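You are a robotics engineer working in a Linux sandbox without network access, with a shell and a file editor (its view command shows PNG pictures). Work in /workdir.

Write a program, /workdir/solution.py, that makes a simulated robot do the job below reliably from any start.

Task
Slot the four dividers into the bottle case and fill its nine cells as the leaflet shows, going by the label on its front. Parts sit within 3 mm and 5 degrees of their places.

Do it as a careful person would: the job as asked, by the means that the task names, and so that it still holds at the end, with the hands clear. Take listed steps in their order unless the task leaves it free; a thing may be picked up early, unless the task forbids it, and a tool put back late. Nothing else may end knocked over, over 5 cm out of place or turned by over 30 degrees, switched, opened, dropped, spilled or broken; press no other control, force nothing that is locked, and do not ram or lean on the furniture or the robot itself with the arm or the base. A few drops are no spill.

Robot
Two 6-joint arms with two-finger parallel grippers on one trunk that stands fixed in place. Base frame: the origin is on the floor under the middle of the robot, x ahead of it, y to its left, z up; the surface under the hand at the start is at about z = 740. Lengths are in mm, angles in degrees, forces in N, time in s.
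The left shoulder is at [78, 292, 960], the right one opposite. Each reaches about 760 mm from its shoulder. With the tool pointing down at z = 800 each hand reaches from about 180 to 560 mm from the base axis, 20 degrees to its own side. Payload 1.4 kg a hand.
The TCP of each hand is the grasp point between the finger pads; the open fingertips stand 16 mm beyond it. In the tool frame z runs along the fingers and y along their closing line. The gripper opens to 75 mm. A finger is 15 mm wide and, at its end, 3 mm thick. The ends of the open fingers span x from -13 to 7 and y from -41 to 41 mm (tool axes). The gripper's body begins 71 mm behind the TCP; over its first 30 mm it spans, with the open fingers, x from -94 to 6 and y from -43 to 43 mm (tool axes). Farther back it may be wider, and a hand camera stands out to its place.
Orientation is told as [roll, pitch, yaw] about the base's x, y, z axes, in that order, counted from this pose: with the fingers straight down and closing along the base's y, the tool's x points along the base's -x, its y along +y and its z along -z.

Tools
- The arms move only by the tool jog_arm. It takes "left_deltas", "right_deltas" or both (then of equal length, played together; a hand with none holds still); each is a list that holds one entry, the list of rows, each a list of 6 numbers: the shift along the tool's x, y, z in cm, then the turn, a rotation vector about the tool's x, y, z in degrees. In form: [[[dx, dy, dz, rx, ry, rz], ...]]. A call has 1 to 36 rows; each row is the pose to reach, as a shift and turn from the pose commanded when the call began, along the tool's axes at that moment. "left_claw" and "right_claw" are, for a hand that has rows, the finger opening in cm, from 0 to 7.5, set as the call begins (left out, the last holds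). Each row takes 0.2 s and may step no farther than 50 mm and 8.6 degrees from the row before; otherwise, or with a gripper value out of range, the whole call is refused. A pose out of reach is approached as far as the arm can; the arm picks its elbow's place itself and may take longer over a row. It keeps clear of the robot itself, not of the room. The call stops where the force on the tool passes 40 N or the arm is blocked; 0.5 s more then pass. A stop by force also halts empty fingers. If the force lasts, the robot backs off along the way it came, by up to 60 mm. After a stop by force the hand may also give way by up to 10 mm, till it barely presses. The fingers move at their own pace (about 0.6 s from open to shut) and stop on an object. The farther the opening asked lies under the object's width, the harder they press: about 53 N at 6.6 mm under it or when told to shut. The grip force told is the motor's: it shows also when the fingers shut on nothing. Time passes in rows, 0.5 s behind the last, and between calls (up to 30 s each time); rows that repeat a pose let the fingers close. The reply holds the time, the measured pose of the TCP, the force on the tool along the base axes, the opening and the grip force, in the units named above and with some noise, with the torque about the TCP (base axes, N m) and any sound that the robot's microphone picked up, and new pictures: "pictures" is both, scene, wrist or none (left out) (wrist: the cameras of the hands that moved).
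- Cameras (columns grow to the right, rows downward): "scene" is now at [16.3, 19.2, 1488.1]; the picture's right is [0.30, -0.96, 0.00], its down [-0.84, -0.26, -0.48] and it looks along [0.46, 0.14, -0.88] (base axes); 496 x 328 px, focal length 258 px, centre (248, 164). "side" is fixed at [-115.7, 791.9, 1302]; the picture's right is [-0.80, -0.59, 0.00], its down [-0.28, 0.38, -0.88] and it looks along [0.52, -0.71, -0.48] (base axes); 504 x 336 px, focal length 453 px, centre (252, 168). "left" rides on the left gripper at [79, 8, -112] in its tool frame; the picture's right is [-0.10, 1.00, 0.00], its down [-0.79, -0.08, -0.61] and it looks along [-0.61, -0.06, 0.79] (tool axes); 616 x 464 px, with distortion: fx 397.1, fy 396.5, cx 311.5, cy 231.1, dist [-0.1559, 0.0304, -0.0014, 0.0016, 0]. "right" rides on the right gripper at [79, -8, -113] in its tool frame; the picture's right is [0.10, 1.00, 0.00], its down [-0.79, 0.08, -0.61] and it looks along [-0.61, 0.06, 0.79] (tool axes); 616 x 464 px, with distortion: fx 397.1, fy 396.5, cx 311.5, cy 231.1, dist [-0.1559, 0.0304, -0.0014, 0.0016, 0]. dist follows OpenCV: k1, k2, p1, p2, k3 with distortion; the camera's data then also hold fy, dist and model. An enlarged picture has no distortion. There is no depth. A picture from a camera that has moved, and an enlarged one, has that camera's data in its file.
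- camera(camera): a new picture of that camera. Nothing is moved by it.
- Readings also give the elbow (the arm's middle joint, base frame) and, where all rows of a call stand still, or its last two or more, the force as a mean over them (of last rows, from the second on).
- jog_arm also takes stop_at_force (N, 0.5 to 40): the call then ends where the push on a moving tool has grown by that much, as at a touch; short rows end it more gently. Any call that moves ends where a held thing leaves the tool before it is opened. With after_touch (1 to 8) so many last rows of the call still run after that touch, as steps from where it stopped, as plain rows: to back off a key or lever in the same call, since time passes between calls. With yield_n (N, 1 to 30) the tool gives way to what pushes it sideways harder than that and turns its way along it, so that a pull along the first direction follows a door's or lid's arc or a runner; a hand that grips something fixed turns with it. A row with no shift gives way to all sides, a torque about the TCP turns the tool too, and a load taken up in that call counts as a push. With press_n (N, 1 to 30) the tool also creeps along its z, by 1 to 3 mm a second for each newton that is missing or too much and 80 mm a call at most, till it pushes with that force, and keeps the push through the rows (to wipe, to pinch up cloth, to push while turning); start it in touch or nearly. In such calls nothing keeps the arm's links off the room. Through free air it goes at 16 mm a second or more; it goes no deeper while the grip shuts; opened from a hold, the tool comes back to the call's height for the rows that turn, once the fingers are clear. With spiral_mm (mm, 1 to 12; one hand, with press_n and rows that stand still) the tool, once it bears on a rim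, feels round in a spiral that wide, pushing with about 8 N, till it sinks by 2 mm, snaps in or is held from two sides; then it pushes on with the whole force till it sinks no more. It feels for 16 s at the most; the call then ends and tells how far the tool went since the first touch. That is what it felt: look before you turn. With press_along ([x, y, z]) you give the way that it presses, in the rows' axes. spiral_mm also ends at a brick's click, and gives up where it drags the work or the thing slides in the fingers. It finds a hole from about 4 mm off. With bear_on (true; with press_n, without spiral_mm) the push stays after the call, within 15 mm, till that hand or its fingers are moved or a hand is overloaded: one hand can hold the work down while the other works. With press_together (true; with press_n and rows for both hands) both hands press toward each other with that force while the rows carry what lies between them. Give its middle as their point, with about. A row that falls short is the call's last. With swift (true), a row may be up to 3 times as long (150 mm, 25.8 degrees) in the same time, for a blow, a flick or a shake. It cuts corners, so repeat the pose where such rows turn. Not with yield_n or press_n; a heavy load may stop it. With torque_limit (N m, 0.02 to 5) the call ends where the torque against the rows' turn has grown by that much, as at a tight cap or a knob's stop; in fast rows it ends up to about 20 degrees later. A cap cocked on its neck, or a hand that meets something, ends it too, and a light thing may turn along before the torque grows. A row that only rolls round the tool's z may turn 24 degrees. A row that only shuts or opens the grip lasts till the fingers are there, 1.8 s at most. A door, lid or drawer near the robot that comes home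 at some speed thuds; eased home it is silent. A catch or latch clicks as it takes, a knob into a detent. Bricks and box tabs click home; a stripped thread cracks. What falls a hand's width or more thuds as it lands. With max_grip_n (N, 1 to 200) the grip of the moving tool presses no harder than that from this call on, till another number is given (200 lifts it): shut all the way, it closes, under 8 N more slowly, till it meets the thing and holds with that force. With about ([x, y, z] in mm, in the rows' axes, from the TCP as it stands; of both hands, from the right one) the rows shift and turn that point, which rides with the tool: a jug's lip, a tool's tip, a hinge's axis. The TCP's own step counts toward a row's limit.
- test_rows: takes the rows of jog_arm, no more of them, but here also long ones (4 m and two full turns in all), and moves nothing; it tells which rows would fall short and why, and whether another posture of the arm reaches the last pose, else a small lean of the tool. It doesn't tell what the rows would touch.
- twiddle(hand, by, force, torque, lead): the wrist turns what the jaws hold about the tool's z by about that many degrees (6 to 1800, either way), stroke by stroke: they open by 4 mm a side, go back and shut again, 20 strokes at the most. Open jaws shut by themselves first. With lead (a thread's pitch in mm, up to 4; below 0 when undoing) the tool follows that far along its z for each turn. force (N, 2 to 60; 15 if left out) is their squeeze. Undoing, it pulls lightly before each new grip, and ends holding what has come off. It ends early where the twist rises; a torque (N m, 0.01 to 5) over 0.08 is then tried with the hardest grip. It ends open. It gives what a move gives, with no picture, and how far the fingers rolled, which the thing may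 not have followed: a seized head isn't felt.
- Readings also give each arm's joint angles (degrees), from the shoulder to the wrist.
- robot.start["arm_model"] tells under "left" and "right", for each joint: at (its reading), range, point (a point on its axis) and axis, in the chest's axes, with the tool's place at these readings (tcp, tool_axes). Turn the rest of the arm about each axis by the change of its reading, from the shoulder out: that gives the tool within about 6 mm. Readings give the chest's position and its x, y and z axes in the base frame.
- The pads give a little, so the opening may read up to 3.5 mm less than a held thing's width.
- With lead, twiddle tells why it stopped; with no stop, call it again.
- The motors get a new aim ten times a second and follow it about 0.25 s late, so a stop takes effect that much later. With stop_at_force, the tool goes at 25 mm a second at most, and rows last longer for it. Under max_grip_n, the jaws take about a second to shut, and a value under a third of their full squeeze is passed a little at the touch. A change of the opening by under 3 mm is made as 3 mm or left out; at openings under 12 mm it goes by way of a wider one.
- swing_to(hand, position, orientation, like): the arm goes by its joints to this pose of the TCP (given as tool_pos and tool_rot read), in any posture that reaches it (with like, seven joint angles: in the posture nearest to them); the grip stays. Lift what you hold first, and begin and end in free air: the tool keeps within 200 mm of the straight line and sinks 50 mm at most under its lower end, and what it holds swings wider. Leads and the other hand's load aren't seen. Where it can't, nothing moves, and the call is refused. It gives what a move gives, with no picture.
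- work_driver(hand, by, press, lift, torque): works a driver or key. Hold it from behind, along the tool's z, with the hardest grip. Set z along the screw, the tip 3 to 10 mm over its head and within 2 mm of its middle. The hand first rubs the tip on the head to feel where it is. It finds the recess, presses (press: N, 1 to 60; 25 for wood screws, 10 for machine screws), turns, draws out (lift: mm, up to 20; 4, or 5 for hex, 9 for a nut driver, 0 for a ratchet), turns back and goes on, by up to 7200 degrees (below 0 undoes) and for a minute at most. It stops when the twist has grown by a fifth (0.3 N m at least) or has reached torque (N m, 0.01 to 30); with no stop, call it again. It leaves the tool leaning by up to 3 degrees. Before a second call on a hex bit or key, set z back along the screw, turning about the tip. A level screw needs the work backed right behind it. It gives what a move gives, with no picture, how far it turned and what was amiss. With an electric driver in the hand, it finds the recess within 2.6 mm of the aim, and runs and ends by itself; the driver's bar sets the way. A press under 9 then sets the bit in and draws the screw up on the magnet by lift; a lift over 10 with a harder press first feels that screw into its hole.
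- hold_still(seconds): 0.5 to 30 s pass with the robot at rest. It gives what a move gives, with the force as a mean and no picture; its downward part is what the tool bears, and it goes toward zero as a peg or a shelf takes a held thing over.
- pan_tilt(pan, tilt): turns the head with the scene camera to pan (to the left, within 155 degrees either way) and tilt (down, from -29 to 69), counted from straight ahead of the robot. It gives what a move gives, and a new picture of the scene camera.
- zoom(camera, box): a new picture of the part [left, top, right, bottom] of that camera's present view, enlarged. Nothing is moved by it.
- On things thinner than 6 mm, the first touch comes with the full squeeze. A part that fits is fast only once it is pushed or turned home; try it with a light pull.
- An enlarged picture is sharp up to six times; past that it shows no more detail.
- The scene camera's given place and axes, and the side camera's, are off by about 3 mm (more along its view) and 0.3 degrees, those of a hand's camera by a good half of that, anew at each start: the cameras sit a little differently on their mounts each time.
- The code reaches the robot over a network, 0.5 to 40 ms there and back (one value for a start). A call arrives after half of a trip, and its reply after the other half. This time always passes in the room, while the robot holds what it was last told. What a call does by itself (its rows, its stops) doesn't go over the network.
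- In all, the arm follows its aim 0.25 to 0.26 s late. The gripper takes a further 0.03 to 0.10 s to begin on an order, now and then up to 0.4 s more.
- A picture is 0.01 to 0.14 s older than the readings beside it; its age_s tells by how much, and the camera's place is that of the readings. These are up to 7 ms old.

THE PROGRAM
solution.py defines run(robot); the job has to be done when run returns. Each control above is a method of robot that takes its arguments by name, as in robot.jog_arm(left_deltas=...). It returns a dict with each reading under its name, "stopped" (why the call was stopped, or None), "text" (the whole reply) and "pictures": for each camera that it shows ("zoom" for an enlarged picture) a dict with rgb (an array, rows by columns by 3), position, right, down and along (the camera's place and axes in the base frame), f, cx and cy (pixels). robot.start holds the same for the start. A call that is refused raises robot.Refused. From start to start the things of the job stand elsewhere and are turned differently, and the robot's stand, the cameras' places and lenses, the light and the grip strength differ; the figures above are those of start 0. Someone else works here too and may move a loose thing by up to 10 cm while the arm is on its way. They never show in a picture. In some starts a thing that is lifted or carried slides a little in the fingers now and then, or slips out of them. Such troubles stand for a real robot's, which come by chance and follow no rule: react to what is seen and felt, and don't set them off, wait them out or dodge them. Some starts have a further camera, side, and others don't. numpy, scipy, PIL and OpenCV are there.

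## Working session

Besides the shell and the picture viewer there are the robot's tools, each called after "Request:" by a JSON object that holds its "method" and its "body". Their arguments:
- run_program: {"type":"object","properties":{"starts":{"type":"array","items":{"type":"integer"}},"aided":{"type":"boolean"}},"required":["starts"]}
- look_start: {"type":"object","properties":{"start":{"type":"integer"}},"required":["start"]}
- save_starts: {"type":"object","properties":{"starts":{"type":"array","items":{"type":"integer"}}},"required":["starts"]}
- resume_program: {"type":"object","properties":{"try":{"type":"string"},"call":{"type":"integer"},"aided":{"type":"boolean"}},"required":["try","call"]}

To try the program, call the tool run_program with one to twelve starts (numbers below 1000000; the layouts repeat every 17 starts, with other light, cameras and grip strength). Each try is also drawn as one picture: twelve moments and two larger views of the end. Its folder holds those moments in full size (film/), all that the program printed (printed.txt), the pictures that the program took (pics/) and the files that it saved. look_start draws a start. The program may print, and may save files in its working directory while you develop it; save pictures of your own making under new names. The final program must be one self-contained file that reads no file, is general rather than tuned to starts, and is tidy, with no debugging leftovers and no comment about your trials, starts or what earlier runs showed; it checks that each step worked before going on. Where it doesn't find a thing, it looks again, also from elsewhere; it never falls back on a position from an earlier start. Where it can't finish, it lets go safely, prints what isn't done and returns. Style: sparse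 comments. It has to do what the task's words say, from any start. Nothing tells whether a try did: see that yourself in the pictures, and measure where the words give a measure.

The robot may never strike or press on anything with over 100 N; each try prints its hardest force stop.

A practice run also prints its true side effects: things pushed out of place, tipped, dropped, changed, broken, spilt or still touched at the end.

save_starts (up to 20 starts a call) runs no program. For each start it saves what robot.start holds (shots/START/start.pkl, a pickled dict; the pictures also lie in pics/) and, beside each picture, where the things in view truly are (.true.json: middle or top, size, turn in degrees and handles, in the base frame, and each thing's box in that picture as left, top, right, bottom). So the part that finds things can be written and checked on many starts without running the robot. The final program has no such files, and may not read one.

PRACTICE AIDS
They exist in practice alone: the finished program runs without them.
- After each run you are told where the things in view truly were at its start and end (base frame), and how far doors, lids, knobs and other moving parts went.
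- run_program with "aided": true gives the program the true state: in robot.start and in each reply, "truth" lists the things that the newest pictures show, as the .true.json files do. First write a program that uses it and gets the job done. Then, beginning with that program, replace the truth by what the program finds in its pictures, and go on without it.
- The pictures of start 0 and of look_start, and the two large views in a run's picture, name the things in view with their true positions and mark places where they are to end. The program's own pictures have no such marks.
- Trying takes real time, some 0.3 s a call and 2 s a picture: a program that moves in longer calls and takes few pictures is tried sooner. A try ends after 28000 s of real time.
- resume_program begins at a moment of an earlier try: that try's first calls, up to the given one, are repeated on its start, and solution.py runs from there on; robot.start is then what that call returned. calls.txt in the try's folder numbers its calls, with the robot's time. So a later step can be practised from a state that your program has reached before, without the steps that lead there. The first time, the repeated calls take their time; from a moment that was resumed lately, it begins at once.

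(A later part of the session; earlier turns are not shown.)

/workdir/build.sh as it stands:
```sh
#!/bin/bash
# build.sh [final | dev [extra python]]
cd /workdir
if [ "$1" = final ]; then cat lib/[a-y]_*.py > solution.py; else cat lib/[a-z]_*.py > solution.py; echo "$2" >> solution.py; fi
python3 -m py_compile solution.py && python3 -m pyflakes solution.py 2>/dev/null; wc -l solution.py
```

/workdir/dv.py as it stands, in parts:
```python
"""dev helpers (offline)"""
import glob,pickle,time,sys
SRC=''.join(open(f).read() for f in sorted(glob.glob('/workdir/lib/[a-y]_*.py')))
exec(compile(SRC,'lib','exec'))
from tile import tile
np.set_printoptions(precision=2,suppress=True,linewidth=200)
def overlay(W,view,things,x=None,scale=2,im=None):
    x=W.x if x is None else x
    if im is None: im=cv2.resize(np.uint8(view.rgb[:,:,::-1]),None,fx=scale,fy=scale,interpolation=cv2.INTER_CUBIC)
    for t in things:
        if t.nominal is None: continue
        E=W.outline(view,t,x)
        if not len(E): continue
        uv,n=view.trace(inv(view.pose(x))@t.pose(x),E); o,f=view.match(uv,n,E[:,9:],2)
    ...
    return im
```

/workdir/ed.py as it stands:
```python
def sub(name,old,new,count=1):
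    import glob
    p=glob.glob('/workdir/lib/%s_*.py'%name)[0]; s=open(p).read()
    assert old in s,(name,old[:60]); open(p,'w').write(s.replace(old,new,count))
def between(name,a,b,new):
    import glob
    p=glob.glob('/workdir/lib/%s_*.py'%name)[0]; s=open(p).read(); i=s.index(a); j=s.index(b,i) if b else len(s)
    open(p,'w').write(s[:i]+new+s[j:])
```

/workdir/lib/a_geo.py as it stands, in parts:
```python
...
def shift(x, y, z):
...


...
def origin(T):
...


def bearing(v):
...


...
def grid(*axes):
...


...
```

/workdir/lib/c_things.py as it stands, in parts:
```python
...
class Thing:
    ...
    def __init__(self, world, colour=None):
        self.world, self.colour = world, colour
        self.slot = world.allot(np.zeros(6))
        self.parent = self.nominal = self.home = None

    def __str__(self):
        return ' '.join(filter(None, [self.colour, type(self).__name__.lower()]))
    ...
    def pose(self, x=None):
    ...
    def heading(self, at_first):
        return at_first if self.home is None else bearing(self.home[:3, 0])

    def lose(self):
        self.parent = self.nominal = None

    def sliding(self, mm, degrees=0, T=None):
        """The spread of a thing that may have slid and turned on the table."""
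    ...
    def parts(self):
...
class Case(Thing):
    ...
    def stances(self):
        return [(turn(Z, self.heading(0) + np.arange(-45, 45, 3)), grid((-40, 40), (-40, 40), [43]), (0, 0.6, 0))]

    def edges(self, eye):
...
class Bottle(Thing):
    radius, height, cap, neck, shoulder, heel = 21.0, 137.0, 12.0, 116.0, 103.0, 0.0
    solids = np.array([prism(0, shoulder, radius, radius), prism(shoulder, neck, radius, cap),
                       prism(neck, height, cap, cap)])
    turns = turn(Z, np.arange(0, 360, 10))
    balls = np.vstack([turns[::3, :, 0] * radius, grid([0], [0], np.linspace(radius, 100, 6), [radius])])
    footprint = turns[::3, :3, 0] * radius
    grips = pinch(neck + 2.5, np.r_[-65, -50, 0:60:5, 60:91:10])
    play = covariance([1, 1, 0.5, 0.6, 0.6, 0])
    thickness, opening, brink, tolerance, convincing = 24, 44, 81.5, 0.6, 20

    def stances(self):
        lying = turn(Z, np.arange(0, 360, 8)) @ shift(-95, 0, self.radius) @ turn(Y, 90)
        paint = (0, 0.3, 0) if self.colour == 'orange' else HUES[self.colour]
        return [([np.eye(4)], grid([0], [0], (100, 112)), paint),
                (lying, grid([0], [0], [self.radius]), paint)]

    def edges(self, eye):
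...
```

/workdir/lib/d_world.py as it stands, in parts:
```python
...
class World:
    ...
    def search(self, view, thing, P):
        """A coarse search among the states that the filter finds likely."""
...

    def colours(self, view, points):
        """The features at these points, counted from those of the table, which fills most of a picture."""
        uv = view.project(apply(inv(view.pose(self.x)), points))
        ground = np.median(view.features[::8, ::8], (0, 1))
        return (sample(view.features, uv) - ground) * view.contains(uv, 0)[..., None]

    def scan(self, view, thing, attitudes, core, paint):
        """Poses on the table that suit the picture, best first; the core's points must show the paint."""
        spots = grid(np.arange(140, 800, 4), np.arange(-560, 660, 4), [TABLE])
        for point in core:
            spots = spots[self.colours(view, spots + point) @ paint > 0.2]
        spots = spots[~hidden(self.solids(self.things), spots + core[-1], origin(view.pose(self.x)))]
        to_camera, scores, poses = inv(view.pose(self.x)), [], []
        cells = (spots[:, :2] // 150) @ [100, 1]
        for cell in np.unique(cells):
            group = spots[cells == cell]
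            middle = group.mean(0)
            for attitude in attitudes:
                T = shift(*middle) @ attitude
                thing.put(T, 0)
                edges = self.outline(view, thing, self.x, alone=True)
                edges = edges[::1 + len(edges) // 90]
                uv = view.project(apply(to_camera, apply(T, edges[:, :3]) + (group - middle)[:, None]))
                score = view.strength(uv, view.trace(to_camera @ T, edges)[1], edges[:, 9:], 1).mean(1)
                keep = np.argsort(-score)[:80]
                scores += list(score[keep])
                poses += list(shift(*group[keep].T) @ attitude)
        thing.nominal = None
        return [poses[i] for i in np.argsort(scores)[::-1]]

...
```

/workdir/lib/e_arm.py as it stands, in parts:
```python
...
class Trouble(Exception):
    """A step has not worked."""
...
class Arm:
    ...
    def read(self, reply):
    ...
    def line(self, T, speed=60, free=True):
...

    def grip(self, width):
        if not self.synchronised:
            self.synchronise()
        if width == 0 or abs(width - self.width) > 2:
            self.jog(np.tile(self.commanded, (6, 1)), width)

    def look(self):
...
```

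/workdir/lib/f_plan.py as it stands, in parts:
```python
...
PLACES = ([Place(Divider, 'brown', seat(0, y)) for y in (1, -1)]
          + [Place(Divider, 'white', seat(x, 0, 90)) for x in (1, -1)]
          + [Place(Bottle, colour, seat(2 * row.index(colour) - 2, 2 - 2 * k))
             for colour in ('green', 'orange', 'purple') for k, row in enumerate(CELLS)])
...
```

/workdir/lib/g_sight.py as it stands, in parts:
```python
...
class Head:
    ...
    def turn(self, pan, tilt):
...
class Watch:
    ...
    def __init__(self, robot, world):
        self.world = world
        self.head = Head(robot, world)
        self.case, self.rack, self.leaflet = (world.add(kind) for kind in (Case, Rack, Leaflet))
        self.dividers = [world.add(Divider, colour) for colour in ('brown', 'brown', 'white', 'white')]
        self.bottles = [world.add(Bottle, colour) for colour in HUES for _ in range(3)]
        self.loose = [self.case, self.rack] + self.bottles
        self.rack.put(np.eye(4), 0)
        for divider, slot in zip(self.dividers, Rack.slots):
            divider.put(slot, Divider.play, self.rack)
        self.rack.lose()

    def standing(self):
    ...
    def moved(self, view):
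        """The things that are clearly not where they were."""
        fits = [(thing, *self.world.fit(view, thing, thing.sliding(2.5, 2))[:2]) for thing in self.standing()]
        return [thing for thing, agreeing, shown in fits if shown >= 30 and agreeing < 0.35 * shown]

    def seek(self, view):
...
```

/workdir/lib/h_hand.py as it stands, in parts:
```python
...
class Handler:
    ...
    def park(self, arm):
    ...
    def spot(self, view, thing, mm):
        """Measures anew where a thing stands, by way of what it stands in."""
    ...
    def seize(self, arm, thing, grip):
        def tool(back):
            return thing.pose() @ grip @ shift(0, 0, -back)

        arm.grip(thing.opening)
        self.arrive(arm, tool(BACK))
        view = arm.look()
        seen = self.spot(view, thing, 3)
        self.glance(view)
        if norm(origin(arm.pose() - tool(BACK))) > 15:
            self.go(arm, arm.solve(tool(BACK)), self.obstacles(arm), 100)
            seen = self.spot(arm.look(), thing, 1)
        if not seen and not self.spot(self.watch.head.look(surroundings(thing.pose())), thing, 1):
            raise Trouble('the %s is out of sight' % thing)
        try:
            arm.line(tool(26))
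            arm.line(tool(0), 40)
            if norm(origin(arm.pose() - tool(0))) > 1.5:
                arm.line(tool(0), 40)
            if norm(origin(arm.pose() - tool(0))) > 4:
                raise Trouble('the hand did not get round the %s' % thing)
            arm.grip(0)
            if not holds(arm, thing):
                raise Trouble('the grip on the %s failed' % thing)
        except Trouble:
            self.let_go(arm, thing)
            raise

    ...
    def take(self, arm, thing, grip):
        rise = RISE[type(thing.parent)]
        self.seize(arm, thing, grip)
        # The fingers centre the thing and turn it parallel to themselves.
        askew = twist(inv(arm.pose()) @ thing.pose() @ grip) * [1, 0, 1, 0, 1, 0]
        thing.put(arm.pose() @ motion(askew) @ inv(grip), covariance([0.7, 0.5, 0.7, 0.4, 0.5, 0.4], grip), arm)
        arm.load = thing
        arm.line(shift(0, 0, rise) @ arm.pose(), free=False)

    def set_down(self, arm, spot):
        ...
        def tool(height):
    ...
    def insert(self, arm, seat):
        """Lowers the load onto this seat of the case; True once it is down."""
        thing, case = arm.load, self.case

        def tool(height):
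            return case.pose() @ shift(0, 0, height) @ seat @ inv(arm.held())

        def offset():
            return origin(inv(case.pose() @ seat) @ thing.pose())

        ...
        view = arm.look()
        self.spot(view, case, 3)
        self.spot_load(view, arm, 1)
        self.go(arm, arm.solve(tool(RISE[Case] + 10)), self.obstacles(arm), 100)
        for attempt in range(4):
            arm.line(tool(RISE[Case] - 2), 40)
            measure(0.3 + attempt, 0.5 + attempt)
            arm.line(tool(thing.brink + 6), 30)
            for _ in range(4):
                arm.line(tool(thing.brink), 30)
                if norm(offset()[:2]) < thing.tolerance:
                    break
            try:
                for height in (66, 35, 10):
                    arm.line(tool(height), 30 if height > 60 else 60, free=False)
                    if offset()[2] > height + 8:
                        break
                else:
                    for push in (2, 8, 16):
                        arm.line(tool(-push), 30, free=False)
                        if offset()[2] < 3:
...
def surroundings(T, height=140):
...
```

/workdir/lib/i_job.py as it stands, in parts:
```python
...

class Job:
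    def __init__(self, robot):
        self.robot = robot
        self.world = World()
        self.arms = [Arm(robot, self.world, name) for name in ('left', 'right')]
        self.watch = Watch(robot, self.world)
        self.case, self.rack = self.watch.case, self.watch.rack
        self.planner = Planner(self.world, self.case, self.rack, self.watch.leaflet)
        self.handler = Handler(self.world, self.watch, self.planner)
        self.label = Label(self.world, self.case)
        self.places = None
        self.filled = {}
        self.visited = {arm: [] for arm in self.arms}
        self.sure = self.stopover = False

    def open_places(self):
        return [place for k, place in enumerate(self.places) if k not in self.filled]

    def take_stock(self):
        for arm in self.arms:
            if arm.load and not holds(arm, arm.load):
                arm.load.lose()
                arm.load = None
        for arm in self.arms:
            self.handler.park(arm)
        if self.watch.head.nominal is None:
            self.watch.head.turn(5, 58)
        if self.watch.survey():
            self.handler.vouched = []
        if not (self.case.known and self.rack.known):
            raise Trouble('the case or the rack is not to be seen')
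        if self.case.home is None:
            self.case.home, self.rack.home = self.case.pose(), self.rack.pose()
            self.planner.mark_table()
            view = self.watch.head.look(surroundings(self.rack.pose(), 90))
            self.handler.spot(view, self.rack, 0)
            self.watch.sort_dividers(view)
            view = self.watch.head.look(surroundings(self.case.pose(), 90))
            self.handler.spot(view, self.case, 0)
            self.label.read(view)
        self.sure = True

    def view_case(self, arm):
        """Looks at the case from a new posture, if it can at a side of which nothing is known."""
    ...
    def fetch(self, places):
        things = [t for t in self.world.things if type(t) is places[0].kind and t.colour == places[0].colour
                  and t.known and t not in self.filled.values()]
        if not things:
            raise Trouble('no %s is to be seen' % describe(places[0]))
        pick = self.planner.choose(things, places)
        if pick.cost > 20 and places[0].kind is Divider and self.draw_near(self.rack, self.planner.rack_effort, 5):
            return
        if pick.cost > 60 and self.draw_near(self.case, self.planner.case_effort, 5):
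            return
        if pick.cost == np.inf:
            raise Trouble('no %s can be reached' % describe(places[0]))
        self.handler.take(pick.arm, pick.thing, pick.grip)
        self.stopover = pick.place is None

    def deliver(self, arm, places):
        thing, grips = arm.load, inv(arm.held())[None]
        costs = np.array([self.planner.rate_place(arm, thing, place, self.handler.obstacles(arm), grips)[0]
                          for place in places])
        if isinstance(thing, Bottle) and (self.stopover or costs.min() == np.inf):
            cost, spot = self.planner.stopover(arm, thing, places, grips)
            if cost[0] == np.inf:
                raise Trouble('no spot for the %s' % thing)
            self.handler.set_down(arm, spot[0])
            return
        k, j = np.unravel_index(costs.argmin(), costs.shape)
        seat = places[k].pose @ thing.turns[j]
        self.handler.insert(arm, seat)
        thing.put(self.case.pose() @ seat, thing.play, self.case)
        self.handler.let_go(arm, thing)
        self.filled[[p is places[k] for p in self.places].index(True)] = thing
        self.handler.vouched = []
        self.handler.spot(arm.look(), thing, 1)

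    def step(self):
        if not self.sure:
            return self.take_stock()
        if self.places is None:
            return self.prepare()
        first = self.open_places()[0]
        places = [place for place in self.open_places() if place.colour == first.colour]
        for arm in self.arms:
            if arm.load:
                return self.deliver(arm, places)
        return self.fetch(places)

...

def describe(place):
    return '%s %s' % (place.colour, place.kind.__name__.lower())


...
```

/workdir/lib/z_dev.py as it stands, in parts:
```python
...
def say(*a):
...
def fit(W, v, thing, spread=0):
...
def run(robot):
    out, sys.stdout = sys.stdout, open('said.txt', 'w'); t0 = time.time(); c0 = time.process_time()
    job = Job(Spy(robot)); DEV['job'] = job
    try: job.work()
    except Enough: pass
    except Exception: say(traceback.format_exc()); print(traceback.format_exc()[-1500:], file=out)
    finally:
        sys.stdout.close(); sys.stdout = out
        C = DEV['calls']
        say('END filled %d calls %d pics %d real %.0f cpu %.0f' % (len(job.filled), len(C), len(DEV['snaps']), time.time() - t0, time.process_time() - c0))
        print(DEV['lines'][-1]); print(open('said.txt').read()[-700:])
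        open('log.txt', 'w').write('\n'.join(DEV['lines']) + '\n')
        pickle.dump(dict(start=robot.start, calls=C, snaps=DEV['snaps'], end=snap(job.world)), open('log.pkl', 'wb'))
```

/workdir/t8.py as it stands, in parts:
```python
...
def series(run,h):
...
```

```bash
cd /workdir && export OMP_NUM_THREADS=1 && python3 - <<'EOF'
from ed import *
sub('c','21.0, 137.0, 12.0, 116.0, 103.0, 0.0','21.0, 137.0, 12.25, 115.7, 103.0, 3.5')
sub('c','thickness, opening, brink, tolerance, convincing = 24, 44, 81.5, 0.6, 20','thickness, opening, brink, tolerance, convincing = 24, 44, 82.5, 0.9, 22')
sub('c','''        self.parent = self.nominal = self.home = None

    def __str__''','''        self.parent = self.nominal = self.home = self.last = None

    def __str__''')
sub('c','''        return at_first if self.home is None else bearing(self.home[:3, 0])

    def lose(self):
        self.parent = self.nominal = None
''','''        return at_first if self.last is None else bearing(self.last[:3, 0])

    def lose(self):
        self.last = self.pose()
        self.parent = self.nominal = None
''')
sub('c','''        return [(turn(Z, self.heading(0) + np.arange(-45, 45, 3)), grid((-40, 40), (-40, 40), [43]), (0, 0.6, 0))]
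''','''        paint = None if self.parts() else (0, 0.6, 0)
        return [(turn(Z, self.heading(0) + np.arange(-45, 45, 3)), grid((-40, 40), (-40, 40), [43]), paint)]
''')
sub('d','''        for point in core:
            spots = spots[self.colours(view, spots + point) @ paint > 0.2]
''','''        if paint is None:
            spots = spots[norm(spots - origin(thing.last), axis=1) < 150]
        else:
            for point in core:
                spots = spots[self.colours(view, spots + point) @ paint > 0.2]
''')
sub('d','''        """Poses on the table that suit the picture, best first; the core's points must show the paint."""''','''        """Poses on the table that suit the picture, best first: where the core's points show the
        paint or, with no paint, near the thing's last place."""''')
sub('d','''    def colours(self''','''    def absent(self, view, thing, spread):
        agreeing, shown = self.fit(view, thing, spread)[:2]
        return shown >= 30 and agreeing < 0.35 * shown

    def colours(self''')
sub('g','''        fits = [(thing, *self.world.fit(view, thing, thing.sliding(2.5, 2))[:2]) for thing in self.standing()]
        return [thing for thing, agreeing, shown in fits if shown >= 30 and agreeing < 0.35 * shown]
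''','''        return [thing for thing in self.standing() if self.world.absent(view, thing, thing.sliding(2.5, 2))]
''')
sub('g','''        self.rack.lose()
''','''        self.rack.nominal = None
''')
sub('h','''            arm.line(tool(26))
            arm.line(tool(0), 40)
            if norm(origin(arm.pose() - tool(0))) > 1.5:
                arm.line(tool(0), 40)
            if norm(origin(arm.pose() - tool(0))) > 4:
                raise''','''            arm.line(tool(26))
            if not arm.reach(tool(0), 2, 40) and norm(origin(arm.pose() - tool(0))) > 4:
                raise''')
sub('h','''        arm.line(shift(0, 0, rise) @ arm.pose(), free=False)
''','''        arm.reach(shift(0, 0, rise) @ arm.pose(), 10, 60)
''')
sub('h','''            for _ in range(4):
                arm.line(tool(thing.brink), 30)
                if norm(offset()[:2]) < thing.tolerance:
                    break
''','''            for leniency in (1, 1, 1.3, 1.6):
                arm.line(tool(thing.brink), 30)
                if norm(offset()[:2]) < leniency * thing.tolerance:
                    break
''')
sub('h','''        """Lowers the load onto this seat of the case; True once it is down."""''','''        """Lowers the load onto this seat of the case."""''')
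sub('e','''    def grip(''','''    def reach(self, T, tolerance, speed):
        for _ in range(3):
            self.line(T, speed)
            if norm(origin(self.pose() - T)) < tolerance:
                return True
        return False

    def grip(''')
sub('i','''        self.filled = {}
''','')
sub('i','''    def open_places(self):
        return [place for k, place in enumerate(self.places) if k not in self.filled]
''','''    def seated(self):
        return [part for part in self.case.parts() if any(fills(part, place) for place in self.places)]

    def open_places(self):
        if self.places is None:
            return PLACES
        return [place for place in self.places if not any(fills(part, place) for part in self.case.parts())]
''')
sub('i','t.known and t not in self.filled.values()]','t.known and t not in self.seated()]')
sub('i','''        self.filled[[p is places[k] for p in self.places].index(True)] = thing
        self.handler.vouched = []
        self.handler.spot(arm.look(), thing, 1)
''','''        self.handler.vouched = []
        view = arm.look()
        self.handler.spot(view, thing, 1)
        if self.world.absent(view, thing, thing.play):
            self.handler.park(arm)
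            self.inspect([thing])

    def inspect(self, parts):
        view = self.watch.head.look(surroundings(self.case.pose()))
        self.handler.spot(view, self.case, 1)
        for part in parts:
            if self.world.absent(view, part, part.play):
                part.lose()
                raise Trouble('the %s is not in its place' % part)
''')
between('i','''        first = self.open_places()[0]''','''def describe''','''        if not self.open_places():
            self.take_stock()
            self.inspect(self.case.parts())
            self.done = True
            return
        first = self.open_places()[0]
        places = [place for place in self.open_places() if place.colour == first.colour]
        for arm in self.arms:
            if arm.load:
                return self.deliver(arm, places)
        return self.fetch(places)

    def attempt(self, action, *arguments):
        try:
            action(*arguments)
        except (Trouble, self.robot.Refused) as trouble:
            print('Trouble:', trouble)
            self.sure = False

    def work(self):
        fewest, patience = len(PLACES), PATIENCE
        while patience and not self.done:
            self.attempt(self.step)
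            patience -= 1
            if len(self.open_places()) < fewest:
                fewest, patience = len(self.open_places()), PATIENCE
        if not self.done:
            for arm in self.arms:
                self.attempt(self.handler.park, arm)
            print('Not done:', ', '.join(map(describe, self.open_places())) or 'the last check')


def fills(thing, place):
    return (type(thing), thing.colour) == place[:2] and norm(origin(thing.nominal - place.pose)) < 3


''')
sub('i','self.sure = self.stopover = False','self.sure = self.stopover = self.done = False')
sub('i','''class Job:''','''PATIENCE = 16    # steps without progress


class Job:''')
sub('z','len(job.filled)','13 - len(job.open_places())')
sub('z',"say('END filled %d calls","say('END done' * job.done, 'filled %d calls")
EOF
./build.sh dev
```

```text
1750 solution.py
```

Request:
{"method": "run_program", "body": {"starts": [1,4,9], "aided": true}}

```text
start 1: the program ran to its end; ended at 988 s after 575 calls; force stops 0; side effects: none; picture: runs/013_start1/film.png
truly, at the start (base frame, mm): bottle case middle [496.0, 177.0, 783.0], turned -80.0 degrees; divider middle [382.0, 390.0, 785.0], turned -83.0 degrees; divider middle [432.0, 397.0, 785.0], turned -83.0 degrees; divider middle [481.0, 403.0, 785.0], turned -83.0 degrees; divider middle [531.0, 410.0, 785.0], turned -83.0 degrees; body wash bottle middle [369.0, -22.0, 808.0], turned 161.0 degrees; shampoo bottle middle [414.0, -104.0, 808.0], turned -135.0 degrees; hand lotion bottle middle [454.0, -173.0, 808.0], turned -90.0 degrees; shampoo bottle middle [462.0, -14.0, 808.0], turned -95.0 degrees; hand lotion bottle middle [535.0, -95.0, 808.0], turned -127.0 degrees; body wash bottle middle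 [539.0, -178.0, 808.0], turned -68.0 degrees; hand lotion bottle middle [594.0, -12.0, 808.0], turned 175.0 degrees; body wash bottle middle [611.0, -83.0, 808.0], turned -18.0 degrees; shampoo bottle middle [722.0, -193.0, 808.0], turned 0.0 degrees; divider holder middle [457.0, 400.0, 754.0], turned -83.0 degrees
truly, at the end (base frame, mm): bottle case middle [447.0, 198.0, 783.0], turned -79.0 degrees; divider middle [423.0, 194.0, 783.0], turned 101.0 degrees; divider middle [470.0, 202.0, 783.0], turned 101.0 degrees; divider middle [442.0, 222.0, 783.0], turned -169.0 degrees; divider middle [451.0, 175.0, 783.0], turned -169.0 degrees; body wash bottle middle [390.0, 237.0, 812.0], turned -176.0 degrees; shampoo bottle middle [485.0, 255.0, 812.0], turned -89.0 degrees; hand lotion bottle middle [437.0, 245.0, 812.0], turned -19.0 degrees; shampoo bottle middle [408.0, 143.0, 812.0], turned -85.0 degrees; hand lotion bottle middle [400.0, 190.0, 812.0], turned -65.0 degrees; body wash bottle middle [455.0, 152.0, 812.0], turned -48.0 degrees; hand lotion bottle middle [502.0, 160.0, 812.0], turned -174.0 degrees; body wash bottle middle [496.0, 207.0, 812.0], turned 24.0 degrees; shampoo bottle middle [447.0, 198.0, 812.0], turned 62.0 degrees; divider holder middle [457.0, 400.0, 754.0], turned -83.0 degrees
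 575  988.1 END done filled 13 calls 575 pics 156 real 1108 cpu 55
Trouble: stopped in row 6 (left hand): the held thing left the tool; the commanded pose is now the measured one
Trouble: the hand did not get round the orange bottle

start 4: the program ran to its end; ended at 707 s after 441 calls; force stops 0; side effects: none; picture: runs/013_start4/film.png
truly, at the start (base frame, mm): bottle case middle [422.0, -29.0, 783.0], turned -77.0 degrees; divider middle [269.0, 167.0, 785.0], turned -93.0 degrees; divider middle [319.0, 165.0, 785.0], turned -93.0 degrees; divider middle [369.0, 162.0, 785.0], turned -93.0 degrees; divider middle [419.0, 160.0, 785.0], turned -93.0 degrees; body wash bottle middle [307.0, -178.0, 808.0], turned -140.0 degrees; shampoo bottle middle [268.0, -256.0, 808.0], turned -158.0 degrees; hand lotion bottle middle [344.0, -374.0, 808.0], turned -138.0 degrees; shampoo bottle middle [427.0, -197.0, 808.0], turned -121.0 degrees; hand lotion bottle middle [374.0, -297.0, 808.0], turned -75.0 degrees; body wash bottle middle [434.0, -377.0, 808.0], turned -82.0 degrees; hand lotion bottle middle [557.0, -220.0, 808.0], turned -39.0 degrees; body wash bottle middle [593.0, -306.0, 808.0], turned -38.0 degrees; shampoo bottle middle [646.0, -380.0, 808.0], turned -40.0 degrees; divider holder middle [344.0, 163.0, 754.0], turned -93.0 degrees; leaflet middle [654.0, 85.0, 873.0], turned -86.0 degrees
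truly, at the end (base frame, mm): bottle case middle [376.0, -29.0, 783.0], turned -77.0 degrees; divider middle [353.0, -34.0, 783.0], turned -78.0 degrees; divider middle [399.0, -24.0, 783.0], turned -78.0 degrees; divider middle [371.0, -6.0, 783.0], turned 13.0 degrees; divider middle [382.0, -53.0, 783.0], turned 13.0 degrees; body wash bottle middle [321.0, 9.0, 812.0], turned -117.0 degrees; shampoo bottle middle [341.0, -85.0, 812.0], turned -155.0 degrees; hand lotion bottle middle [328.0, -41.0, 812.0], turned -115.0 degrees; shampoo bottle middle [377.0, -28.0, 812.0], turned -103.0 degrees; hand lotion bottle middle [366.0, 17.0, 812.0], turned -22.0 degrees; body wash bottle middle [386.0, -76.0, 812.0], turned -59.0 degrees; hand lotion bottle middle [435.0, -66.0, 812.0], turned -36.0 degrees; body wash bottle middle [423.0, -19.0, 812.0], turned -12.0 degrees; shampoo bottle middle [414.0, 29.0, 812.0], turned 23.0 degrees; divider holder middle [344.0, 163.0, 754.0], turned -93.0 degrees
 441  706.9 END done filled 13 calls 441 pics 121 real 800 cpu 41
Trouble: stopped in row 7 (right hand): the held thing left the tool; the commanded pose is now the measured one
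Trouble: stopped in row 7 (right hand): the held thing left the tool; the commanded pose is now the measured one

start 9: the program ran to its end; ended at 918 s after 546 calls; force stops 0; side effects: none; picture: runs/013_start9/film.png
truly, at the start (base frame, mm): bottle case middle [514.0, 153.0, 783.0], turned 90.0 degrees; divider middle [479.0, 390.0, 785.0], turned -107.0 degrees; divider middle [527.0, 376.0, 785.0], turned -107.0 degrees; divider middle [575.0, 361.0, 785.0], turned -107.0 degrees; divider middle [623.0, 347.0, 785.0], turned -107.0 degrees; body wash bottle middle [436.0, 8.0, 808.0], turned -167.0 degrees; shampoo bottle middle [308.0, -146.0, 808.0], turned 172.0 degrees; hand lotion bottle middle [299.0, -269.0, 808.0], turned 29.0 degrees; shampoo bottle middle [356.0, -16.0, 808.0], turned -127.0 degrees; hand lotion bottle middle [421.0, -119.0, 808.0], turned -68.0 degrees; body wash bottle middle [483.0, -264.0, 808.0], turned -31.0 degrees; hand lotion bottle middle [604.0, -107.0, 808.0], turned -37.0 degrees; body wash bottle middle [572.0, -204.0, 808.0], turned -14.0 degrees; shampoo bottle middle [629.0, -275.0, 808.0], turned 4.0 degrees; divider holder middle [551.0, 369.0, 754.0], turned -107.0 degrees
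truly, at the end (base frame, mm): bottle case middle [470.0, 175.0, 783.0], turned 91.0 degrees; divider middle [445.0, 175.0, 783.0], turned 91.0 degrees; divider middle [494.0, 175.0, 783.0], turned 91.0 degrees; divider middle [469.0, 199.0, 783.0], turned -179.0 degrees; divider middle [470.0, 151.0, 783.0], turned -179.0 degrees; body wash bottle middle [422.0, 175.0, 812.0], turned -126.0 degrees; shampoo bottle middle [469.0, 175.0, 812.0], turned -127.0 degrees; hand lotion bottle middle [472.0, 126.0, 812.0], turned 119.0 degrees; shampoo bottle middle [423.0, 126.0, 812.0], turned -105.0 degrees; hand lotion bottle middle [421.0, 222.0, 812.0], turned -28.0 degrees; body wash bottle middle [468.0, 223.0, 812.0], turned 60.0 degrees; hand lotion bottle middle [519.0, 175.0, 812.0], turned 44.0 degrees; body wash bottle middle [518.0, 128.0, 812.0], turned 47.0 degrees; shampoo bottle middle [519.0, 224.0, 812.0], turned 95.0 degrees; divider holder middle [509.0, 367.0, 754.0], turned -107.0 degrees
 546  918.1 END done filled 13 calls 546 pics 145 real 1060 cpu 55
```

```bash
cd /workdir && ls runs/013_start1 runs/013_start1/film | head -30; for s in 1 4 9; do echo == $s; grep -n "REFUSED\|TROUBLE\|END\|SLIDE\|STOPPED\|TAKE \|INSERT\|SET_DOWN\|SOUND" runs/013_start$s/log.txt | cut -c1-110; done
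```

```text
runs/013_start1:
calls.txt
film
film.png
log.pkl
log.txt
pics
printed.txt
said.txt
solution.py

runs/013_start1/film:
00_0s.png
01_39s.png
02_78s.png
03_118s.png
04_168s.png
05_239s.png
06_332s.png
07_461s.png
08_635s.png
09_743s.png
10_871s.png
11_988s.png
== 1
28:  31   62.9   SLIDE case left by [-40.41  14.71   0.  ]
39:  47   89.0 TAKE left brown divider#3 tilt 0 at [381. 394. 746.]
49:  60  110.4 INSERT left brown divider seat [-24.1   0.    4. ] tilt 0
66:  79  142.5 TAKE left brown divider#4 tilt 5 at [430. 399. 746.]
76:  91  165.1 INSERT left brown divider seat [24.1 -0.   4. ] tilt 5
92: 109  195.4 TAKE left white divider#5 tilt 10 at [480. 406. 746.]
101: 120  216.5 INSERT left white divider seat [ 0.  24.1  4. ] tilt 10
119: 140  247.4 TAKE left white divider#6 tilt 10 at [529. 412. 746.]
128: 151  265.7 INSERT left white divider seat [ -0.  -24.1   4. ] tilt 10
144: 169  293.9 TAKE left green bottle#9 tilt 20 at [461. -12. 740.]
150: 179  311.2 INSERT left green bottle seat [-48.2 -48.2   4. ] tilt 20
166: 197  338.7 TAKE left green bottle#8 tilt 25 at [ 413. -102.  740.]
173: 206  351.8 INSERT left green bottle seat [48.2 48.2  4. ] tilt 25
191: 226  384.2 TAKE right green bottle#7 tilt 55 at [ 722. -191.  740.]
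200: 239  408.2 SET_DOWN [440.  50. 740.]
205: 249  425.9 TAKE left green bottle#7 tilt 10 at [441.  50. 740.]
213: 260  448.2 INSERT left green bottle seat [0. 0. 4.] tilt 10
230: 280  478.4 TAKE left orange bottle#10 tilt 10 at [368. -21. 740.]
234: 288  491.5   STOPPED stopped in row 6 (left hand): the held thing left the tool; the commanded pose is no
235: 288  491.5   TROUBLE stopped in row 6 (left hand): the held thing left the tool; the commanded pose is no
239: 292  498.7 TAKE left orange bottle#10 tilt 10 at [367. -19. 740.]
245: 300  514.7 INSERT left orange bottle seat [-48.2  48.2   4. ] tilt 10
261: 317  540.6 TAKE right orange bottle#11 tilt 25 at [ 538. -176.  740.]
268: 326  558.9 SET_DOWN [380. -25. 740.]
273: 338  578.1 TAKE left orange bottle#11 tilt 15 at [381. -23. 740.]
279: 346  595.2 INSERT left orange bottle seat [ -0.  -48.2   4. ] tilt 15
295: 364  622.4 TAKE right orange bottle#12 tilt 35 at [610. -81. 740.]
302: 375  642.2   TROUBLE the hand did not get round the orange bottle
305: 378  648.2 TAKE right orange bottle#12 tilt 40 at [608. -80. 740.]
314: 389  666.1 SET_DOWN [380. -25. 740.]
319: 400  684.3 TAKE left orange bottle#12 tilt 15 at [381. -24. 740.]
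325: 409  702.8 INSERT left orange bottle seat [48.2 -0.   4. ] tilt 15
340: 429  733.9 TAKE right purple bottle#13 tilt 15 at [ 453. -172.  740.]
346: 437  750.7 SET_DOWN [380. -25. 740.]
351: 448  769.2 TAKE left purple bottle#13 tilt 10 at [383. -23. 740.]
357: 456  786.2 INSERT left purple bottle seat [ 0.  48.2  4. ] tilt 10
375: 477  818.5 TAKE right purple bottle#14 tilt 25 at [535. -93. 740.]
382: 487  836.6 SET_DOWN [380. -25. 740.]
387: 498  855.5 TAKE left purple bottle#14 tilt 10 at [381. -23. 740.]
393: 506  872.5 INSERT left purple bottle seat [-48.2   0.    4. ] tilt 10
409: 523  898.5 TAKE right purple bottle#15 tilt 40 at [593. -10. 740.]
417: 534  918.8 SET_DOWN [380. -25. 740.]
422: 544  936.5 TAKE left purple bottle#15 tilt 20 at [381. -24. 740.]
428: 553  954.8 INSERT left purple bottle seat [ 48.2 -48.2   4. ] tilt 20
444: 575  988.1 END done filled 13 calls 575 pics 156 real 1108 cpu 55
== 4
28:  32   70.5   SLIDE case left by [-43.   0.   0.]
38:  47   95.8 TAKE left brown divider#3 tilt 10 at [265. 166. 746.]
47:  58  112.8 INSERT left brown divider seat [-24.1   0.    4. ] tilt 10
63:  75  138.0 TAKE left brown divider#4 tilt 15 at [314. 164. 746.]
72:  85  153.4 INSERT left brown divider seat [24.1 -0.   4. ] tilt 15
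88: 102  178.2 TAKE left white divider#5 tilt 5 at [365. 162. 746.]
98: 114  196.2 INSERT left white divider seat [ 0.  24.1  4. ] tilt 5
113: 132  224.8 TAKE left white divider#6 tilt 15 at [415. 159. 746.]
122: 143  243.6 INSERT left white divider seat [ -0.  -24.1   4. ] tilt 15
138: 161  271.4 TAKE right green bottle#8 tilt 10 at [ 266. -259.  740.]
144: 171  292.6 INSERT right green bottle seat [-48.2 -48.2   4. ] tilt 10
160: 189  318.1 TAKE right green bottle#7 tilt 15 at [ 424. -200.  740.]
164: 197  330.7   STOPPED stopped in row 7 (right hand): the held thing left the tool; the commanded pose is n
165: 197  330.7   TROUBLE stopped in row 7 (right hand): the held thing left the tool; the commanded pose is n
169: 201  336.4 TAKE right green bottle#7 tilt 15 at [ 424. -200.  740.]
175: 209  351.1 INSERT right green bottle seat [0. 0. 4.] tilt 15
191: 228  379.9 TAKE right green bottle#9 tilt 35 at [ 644. -383.  740.]
199: 238  396.6 INSERT right green bottle seat [48.2 48.2  4. ] tilt 35
213: 256  424.4 TAKE right orange bottle#11 tilt 10 at [ 304. -180.  740.]
219: 265  438.9 INSERT right orange bottle seat [-48.2  48.2   4. ] tilt 10
236: 285  467.7 TAKE right orange bottle#12 tilt 10 at [ 432. -380.  740.]
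242: 293  481.2 INSERT right orange bottle seat [ -0.  -48.2   4. ] tilt 10
258: 311  507.4 TAKE right orange bottle#10 tilt 25 at [ 591. -308.  740.]
264: 322  524.0   STOPPED stopped in row 7 (right hand): the held thing left the tool; the commanded pose is n
265: 322  524.0   TROUBLE stopped in row 7 (right hand): the held thing left the tool; the commanded pose is n
269: 326  530.0 TAKE right orange bottle#10 tilt 25 at [ 591. -307.  740.]
275: 334  544.6 INSERT right orange bottle seat [48.2 -0.   4. ] tilt 25
290: 354  574.5 TAKE right purple bottle#15 tilt 10 at [ 341. -378.  740.]
296: 363  589.5 INSERT right purple bottle seat [-48.2   0.    4. ] tilt 10
312: 381  616.1 TAKE right purple bottle#13 tilt 15 at [ 371. -300.  740.]
318: 389  628.9 INSERT right purple bottle seat [ 0.  48.2  4. ] tilt 15
333: 408  657.4 TAKE right purple bottle#14 tilt 20 at [ 555. -222.  740.]
339: 416  670.1 INSERT right purple bottle seat [ 48.2 -48.2   4. ] tilt 20
358: 441  706.9 END done filled 13 calls 441 pics 121 real 800 cpu 41
== 9
28:  31   62.4   SLIDE case left by [-40.41  14.71   0.  ]
39:  47   87.9 TAKE left brown divider#3 tilt 5 at [476. 392. 746.]
48:  59  107.5 INSERT left brown divider seat [-24.1   0.    4. ] tilt 5
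64:  77  137.1 TAKE left brown divider#4 tilt 20 at [522. 377. 746.]
73:  88  157.9 INSERT left brown divider seat [24.1 -0.   4. ] tilt 20
90: 107  189.4 TAKE left white divider#5 tilt 25 at [570. 362. 746.]
101: 120  213.6 INSERT left white divider seat [ 0.  24.1  4. ] tilt 25
119: 139  242.4 SLIDE rack left by [-43.   0.   0.]
130: 158  272.2 TAKE left white divider#6 tilt 30 at [576. 346. 746.]
142: 173  297.8 INSERT left white divider seat [ -0.  -24.1   4. ] tilt 30
158: 190  324.0 TAKE left green bottle#8 tilt 15 at [350. -15. 740.]
164: 200  341.0 INSERT left green bottle seat [-48.2 -48.2   4. ] tilt 15
182: 221  371.3 TAKE left green bottle#9 tilt 20 at [ 301. -146.  740.]
188: 229  384.1 INSERT left green bottle seat [0. 0. 4.] tilt 20
206: 250  416.4 TAKE right green bottle#7 tilt 35 at [ 623. -276.  740.]
212: 259  434.7 SET_DOWN [305.  50. 740.]
217: 269  452.9 TAKE left green bottle#7 tilt 20 at [307.  53. 740.]
223: 278  471.2 INSERT left green bottle seat [48.2 48.2  4. ] tilt 20
242: 299  503.1 TAKE left orange bottle#12 tilt 15 at [430.   9. 740.]
250: 309  518.9 INSERT left orange bottle seat [-48.2   0.    4. ] tilt 15
267: 327  545.4 TAKE right orange bottle#10 tilt 15 at [ 476. -264.  740.]
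273: 335  561.7 SET_DOWN [305. -10. 740.]
278: 346  580.8 TAKE left orange bottle#10 tilt 15 at [306.  -8. 740.]
284: 354  597.5 INSERT left orange bottle seat [ 0.  48.2  4. ] tilt 15
300: 372  624.0 TAKE right orange bottle#11 tilt 25 at [ 567. -205.  740.]
309: 384  644.9 SET_DOWN [305. -10. 740.]
314: 395  664.1 TAKE left orange bottle#11 tilt 25 at [306. -10. 740.]
320: 404  682.6 INSERT left orange bottle seat [ 48.2 -48.2   4. ] tilt 25
334: 422  709.6 TAKE left purple bottle#15 tilt 30 at [ 415. -119.  740.]
340: 430  722.6 INSERT left purple bottle seat [-48.2  48.2   4. ] tilt 30
357: 448  749.8 TAKE right purple bottle#14 tilt 10 at [ 293. -270.  740.]
363: 456  765.7 SET_DOWN [305. -10. 740.]
368: 466  783.0 TAKE left purple bottle#14 tilt 20 at [306.  -9. 740.]
374: 474  799.6 INSERT left purple bottle seat [ -0.  -48.2   4. ] tilt 20
387: 493  828.6 TAKE right purple bottle#13 tilt 35 at [ 598. -108.  740.]
395: 505  850.3 SET_DOWN [305. -10. 740.]
400: 515  867.7 TAKE left purple bottle#13 tilt 20 at [304. -10. 740.]
406: 524  885.7 INSERT left purple bottle seat [48.2 -0.   4. ] tilt 20
423: 546  918.1 END done filled 13 calls 546 pics 145 real 1060 cpu 55
```

```bash
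cd /workdir && export OMP_NUM_THREADS=1 && sed -n '230,239p;295,304p' runs/013_start1/log.txt | cut -c1-150; sed -n '160,165p;258,265p' runs/013_start4/log.txt | cut -c1-150; cat > st.py <<'EOF'
"""statistics over run logs: python3 st.py 013"""
import sys,glob,re,collections,numpy as np
np.set_printoptions(precision=2,suppress=True,linewidth=200)
for d in sorted(sum([glob.glob('runs/%s*'%a) for a in sys.argv[1:]],[])):
    L=open(d+'/log.txt').read().split('\n'); sh=collections.defaultdict(list); odd=[]
    for l in L:
        m=re.search(r'v(\d+) (\w+) (?:\w+ )?(\w+)#\d+ (\d+)/(\d+) \[(.*?)\] ?(.*)',l)
        if m:
            a,n=int(m[4]),int(m[5]); v=np.array(m[6].split(),float)
            if not m[7] and int(m[1])>14:
                sh[('H' if m[2]=='head' else 'W')+m[3]].append(a/n)
                if a/n<.55 or np.linalg.norm(v[:3])>4.5: odd.append(l[:120])
            elif m[7] and a/n<.36 and n>=30: odd.append(l[:120])
        if re.search('TROUBLE|REFUSED|SOUND|Traceback',l): odd.append(l[:130])
    print('==',d,L[-2][5:],' '.join('%s %.2f/%.2f'%(k,np.median(v),min(v)) for k,v in sorted(sh.items())))
    print('\n'.join(odd[:25]))
EOF
python3 st.py 013
```

```text
 280  478.4 TAKE left orange bottle#10 tilt 10 at [368. -21. 740.]
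 284  483.2   v78 left orange bottle#10 79/86 [-0.74  0.12  0.2  -0.02 -0.02  0.  ] 
 285  485.5   line left miss [-1.12  1.59 -0.7 ] F [-0.2, 1.8, 2.2] w 43.9 
 286  487.6   line left miss [ 0.65 -0.59  1.22] F [0.5, 0.9, 3.2] w 43.9 
 288  491.5   STOPPED stopped in row 6 (left hand): the held thing left the tool; the commanded pose is now the measured one
 288  491.5   TROUBLE stopped in row 6 (left hand): the held thing left the tool; the commanded pose is now the measured one
 288  491.5 TAKE_STOCK 
 292  498.7   v79 head orange bottle#10 77/86 [12.11  0.66  0.01 -0.    0.    0.01] 
 292  498.7   -> [('case', [445.0, 201.0, 740.0]), ('rack', [454.0, 404.0, 740.0]), ('orange bottle', [367.0, -19.0, 740.0]), ('orange bottle', [538.0
 292  498.7 TAKE left orange bottle#10 tilt 10 at [367. -19. 740.]
 364  622.4 TAKE right orange bottle#12 tilt 35 at [610. -81. 740.]
 368  631.3   v100 right orange bottle#12 49/54 [-1.04  1.55  0.48  0.03 -0.05  0.01] 
 370  633.3   v101 right orange bottle#12 49/54 [-0.91 -0.17  0.12 -0.01 -0.02  0.  ] 
 371  635.1   line right miss [-0.75  1.05  1.11] F [-12.4, -4.9, -1.9] w 44.2 
 372  637.2   line right miss [-0.46  1.76  2.24] F [-12.8, -5.2, -0.7] w 44.2 
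 373  638.8   line right miss [1.04 2.71 2.7 ] F [-5.3, -1.7, 1.0] w 44.2 
 374  640.3   line right miss [-3.03  1.46 -4.47] F [-2.9, -0.8, 1.5] w 44.2 
 375  642.2   TROUBLE the hand did not get round the orange bottle
 375  642.2 TAKE_STOCK 
 378  648.2   -> [('case', [445.0, 200.0, 740.0]), ('rack', [454.0, 404.0, 740.0]), ('orange bottle', [608.0, -80.0, 740.0]), ('purple bottle', [453.0
 189  318.1 TAKE right green bottle#7 tilt 15 at [ 424. -200.  740.]
 193  322.2   v57 right green bottle#7 78/82 [ 0.26 -0.18  0.53 -0.   -0.08  0.  ] 
 194  324.5   line right miss [ 1.   -0.29  1.  ] F [0.8, -1.4, 2.5] w 44.1 
 195  326.6   line right miss [-0.13 -0.6   0.42] F [0.1, -1.4, 2.8] w 44.1 
 197  330.7   STOPPED stopped in row 7 (right hand): the held thing left the tool; the commanded pose is now the measured one
 197  330.7   TROUBLE stopped in row 7 (right hand): the held thing left the tool; the commanded pose is now the measured one
 311  507.4 TAKE right orange bottle#10 tilt 25 at [ 591. -308.  740.]
 315  512.2   v88 right orange bottle#10 60/65 [ 0.43 -0.37  0.63 -0.02 -0.09  0.01] 
 317  514.1   v89 right orange bottle#10 64/69 [-0.11 -0.17  0.47 -0.01 -0.06  0.01] 
 318  515.9   line right miss [0.15 0.07 1.54] F [-1.2, 1.2, 3.0] w 44.1 
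 319  518.1   line right miss [-1.83 -0.19 -2.18] F [-12.0, 1.3, 0.2] w 44.1 
 320  519.6   line right miss [0.95 0.39 0.03] F [-9.4, 0.2, -1.3] w 44.1 
 322  524.0   STOPPED stopped in row 7 (right hand): the held thing left the tool; the commanded pose is now the measured one
 322  524.0   TROUBLE stopped in row 7 (right hand): the held thing left the tool; the commanded pose is now the measured one
== runs/013_start1  988.1 END done filled 13 calls 575 pics 156 real 1108 cpu 55 Hbottle 0.88/0.68 Hcase 0.98/0.93 Hdivider 0.98/0.91 Wbottle 0.87/0.53 Wcase 0.97/0.80 Wdivider 0.98/0.65 Wrack 0.96/0.90
 288  491.5   TROUBLE stopped in row 6 (left hand): the held thing left the tool; the commanded pose is now the measured one
 292  498.7   v79 head orange bottle#10 77/86 [12.11  0.66  0.01 -0.    0.    0.01] 
 332  567.5   v90 right orange bottle#11 30/57 [ 4.39  1.41 -0.57  0.34 -1.03  0.  ] 
 333  567.5   v91 head orange bottle#11 38/44 [-4.07 -2.73 -1.03 -0.8   1.44 -0.03] 
 375  642.2   TROUBLE the hand did not get round the orange bottle
== runs/013_start4  706.9 END done filled 13 calls 441 pics 121 real 800 cpu 41 Hbottle 0.87/0.72 Hcase 0.97/0.94 Hdivider 0.90/0.85 Wbottle 0.85/0.72 Wcase 0.89/0.59 Wdivider 0.94/0.77 Wrack 0.94/0.91
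 197  330.7   TROUBLE stopped in row 7 (right hand): the held thing left the tool; the commanded pose is now the measured one
 322  524.0   TROUBLE stopped in row 7 (right hand): the held thing left the tool; the commanded pose is now the measured one
== runs/013_start9  918.1 END done filled 13 calls 546 pics 145 real 1060 cpu 55 Hbottle 0.88/0.76 Hcase 0.98/0.95 Hdivider 0.93/0.85 Wbottle 0.87/0.56 Wcase 0.95/0.78 Wdivider 0.96/0.67 Wrack 0.96/0.92
```

```bash
cd /workdir && export OMP_NUM_THREADS=1 && python3 - <<'EOF'
from t8 import *
for run,h,ns in (('013_start1','left',[288]),('013_start4','right',[197,322])):
    L=pickle.load(open(f'runs/{run}/log.pkl','rb'))
    for n in ns:
        for i in (n-2,n-1):
            name,k,r,dt=L['calls'][i]; print(i+1,name,r['time_s'],r[h+'_tool_pos'],r[h+'_gripper_width'],r[h+'_grasp_force'],len(k[h+'_deltas'][0]),np.array(k[h+'_deltas'][0])[:,2].round(2), [a for a in r if 'sound' in a])
for e in series('013_start1','right'):
    if 370<e['n']<376: print(e['n'],'q',e['q'].round(),'dc',e['c'][-1]-e['c0'],'dq',e['q']-e['q0'],'lag',e['c'][-1]-e['q'])
for e in series('013_start4','right'):
    if 317<e['n']<321: print(e['n'],'q',e['q'].round(),'dc',e['c'][-1]-e['c0'],'dq',e['q']-e['q0'],'lag',e['c'][-1]-e['q'])
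EOF
grep -h "^ *28[6-9]\|^28[6-9]" runs/013_start1/calls.txt | cut -c1-200
```

```text
287 jog_arm 489.5 [370.5, -19.7, 876.9] 24.0 53.8 6 [0. 0. 0. 0. 0. 0.] []
288 jog_arm 491.5 [371.9, -19.1, 903.1] 0.0 40.5 7 [-1.83 -3.42 -4.25 -4.94 -5.35 -5.49 -5.49] []
196 jog_arm 328.5 [424.6, -198.7, 874.7] 23.8 51.9 6 [0. 0. 0. 0. 0. 0.] []
197 jog_arm 330.7 [426.7, -199.5, 903.1] 0.0 40.1 7 [-1.59 -2.8  -3.49 -4.18 -4.59 -4.73 -4.73] []
321 jog_arm 521.5 [592.4, -304.6, 872.7] 24.1 52.4 6 [0. 0. 0. 0. 0. 0.] []
322 jog_arm 524.0 [595.4, -304.6, 897.0] 0.0 40.1 7 [-0.63 -1.03 -1.68 -2.34 -2.73 -2.86 -2.86] []
371 q [23. 49. 58. 38. 94.  2.] dc [-0.32  3.2  -4.23 -1.27 -1.1  -0.73] dq [-0.06  2.99 -2.07 -1.33 -0.12 -0.06] lag [-0.31  1.75 -1.63 -0.64 -0.25 -0.29]
372 q [23. 54. 54. 37. 94.  2.] dc [-0.15  5.33 -4.64 -0.65 -0.12 -0.19] dq [-0.04  4.98 -4.32 -0.97 -0.05  0.04] lag [-0.42  2.1  -1.95 -0.33 -0.33 -0.52]
373 q [23. 54. 53. 37. 93.  2.] dc [-0.11  0.19 -0.15  1.51 -0.07 -0.1 ] dq [-0.08  0.28 -0.53  0.04 -0.14 -0.07] lag [-0.46  2.   -1.56  1.15 -0.25 -0.55]
374 q [23. 54. 54. 37. 93.  2.] dc [-0.14  0.04  2.22  0.13 -0.05 -0.17] dq [-0.1   0.18  0.85  0.27 -0.11 -0.05] lag [-0.49  1.86 -0.19  1.01 -0.19 -0.67]
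375 q [23. 46. 61. 39. 93.  2.] dc [  0.57 -12.01   7.45   1.55   1.11   1.2 ] dq [ 0.24 -8.33  6.58  1.46  0.19  0.11] lag [-0.17 -1.82  0.68  1.1   0.73  0.42]
318 q [-1. 49. 54. 55. 90.  4.] dc [-0.02  5.09  0.08 -2.31 -0.02  1.  ] dq [ 0.02  2.13  0.81 -2.84  0.04  0.12] lag [-0.38  1.45  0.37 -0.54 -0.47  0.43]
319 q [-1. 53. 52. 53. 90.  4.] dc [-0.01  4.06 -3.   -2.08 -0.03  0.02] dq [-0.02  3.95 -1.12 -2.32  0.06 -0.01] lag [-0.37  1.56 -1.51 -0.31 -0.55  0.45]
320 q [-1. 54. 51. 54. 90.  4.] dc [-0.01  0.12 -0.45  1.55 -0.03  0.02] dq [-0.03  0.58 -1.5   0.7  -0.3  -0.04] lag [-0.34  1.1  -0.46  0.54 -0.28  0.51]
286 487.6 s jog_arm
287 489.5 s jog_arm
288 491.5 s jog_arm
289 492.3 s swing_to
```

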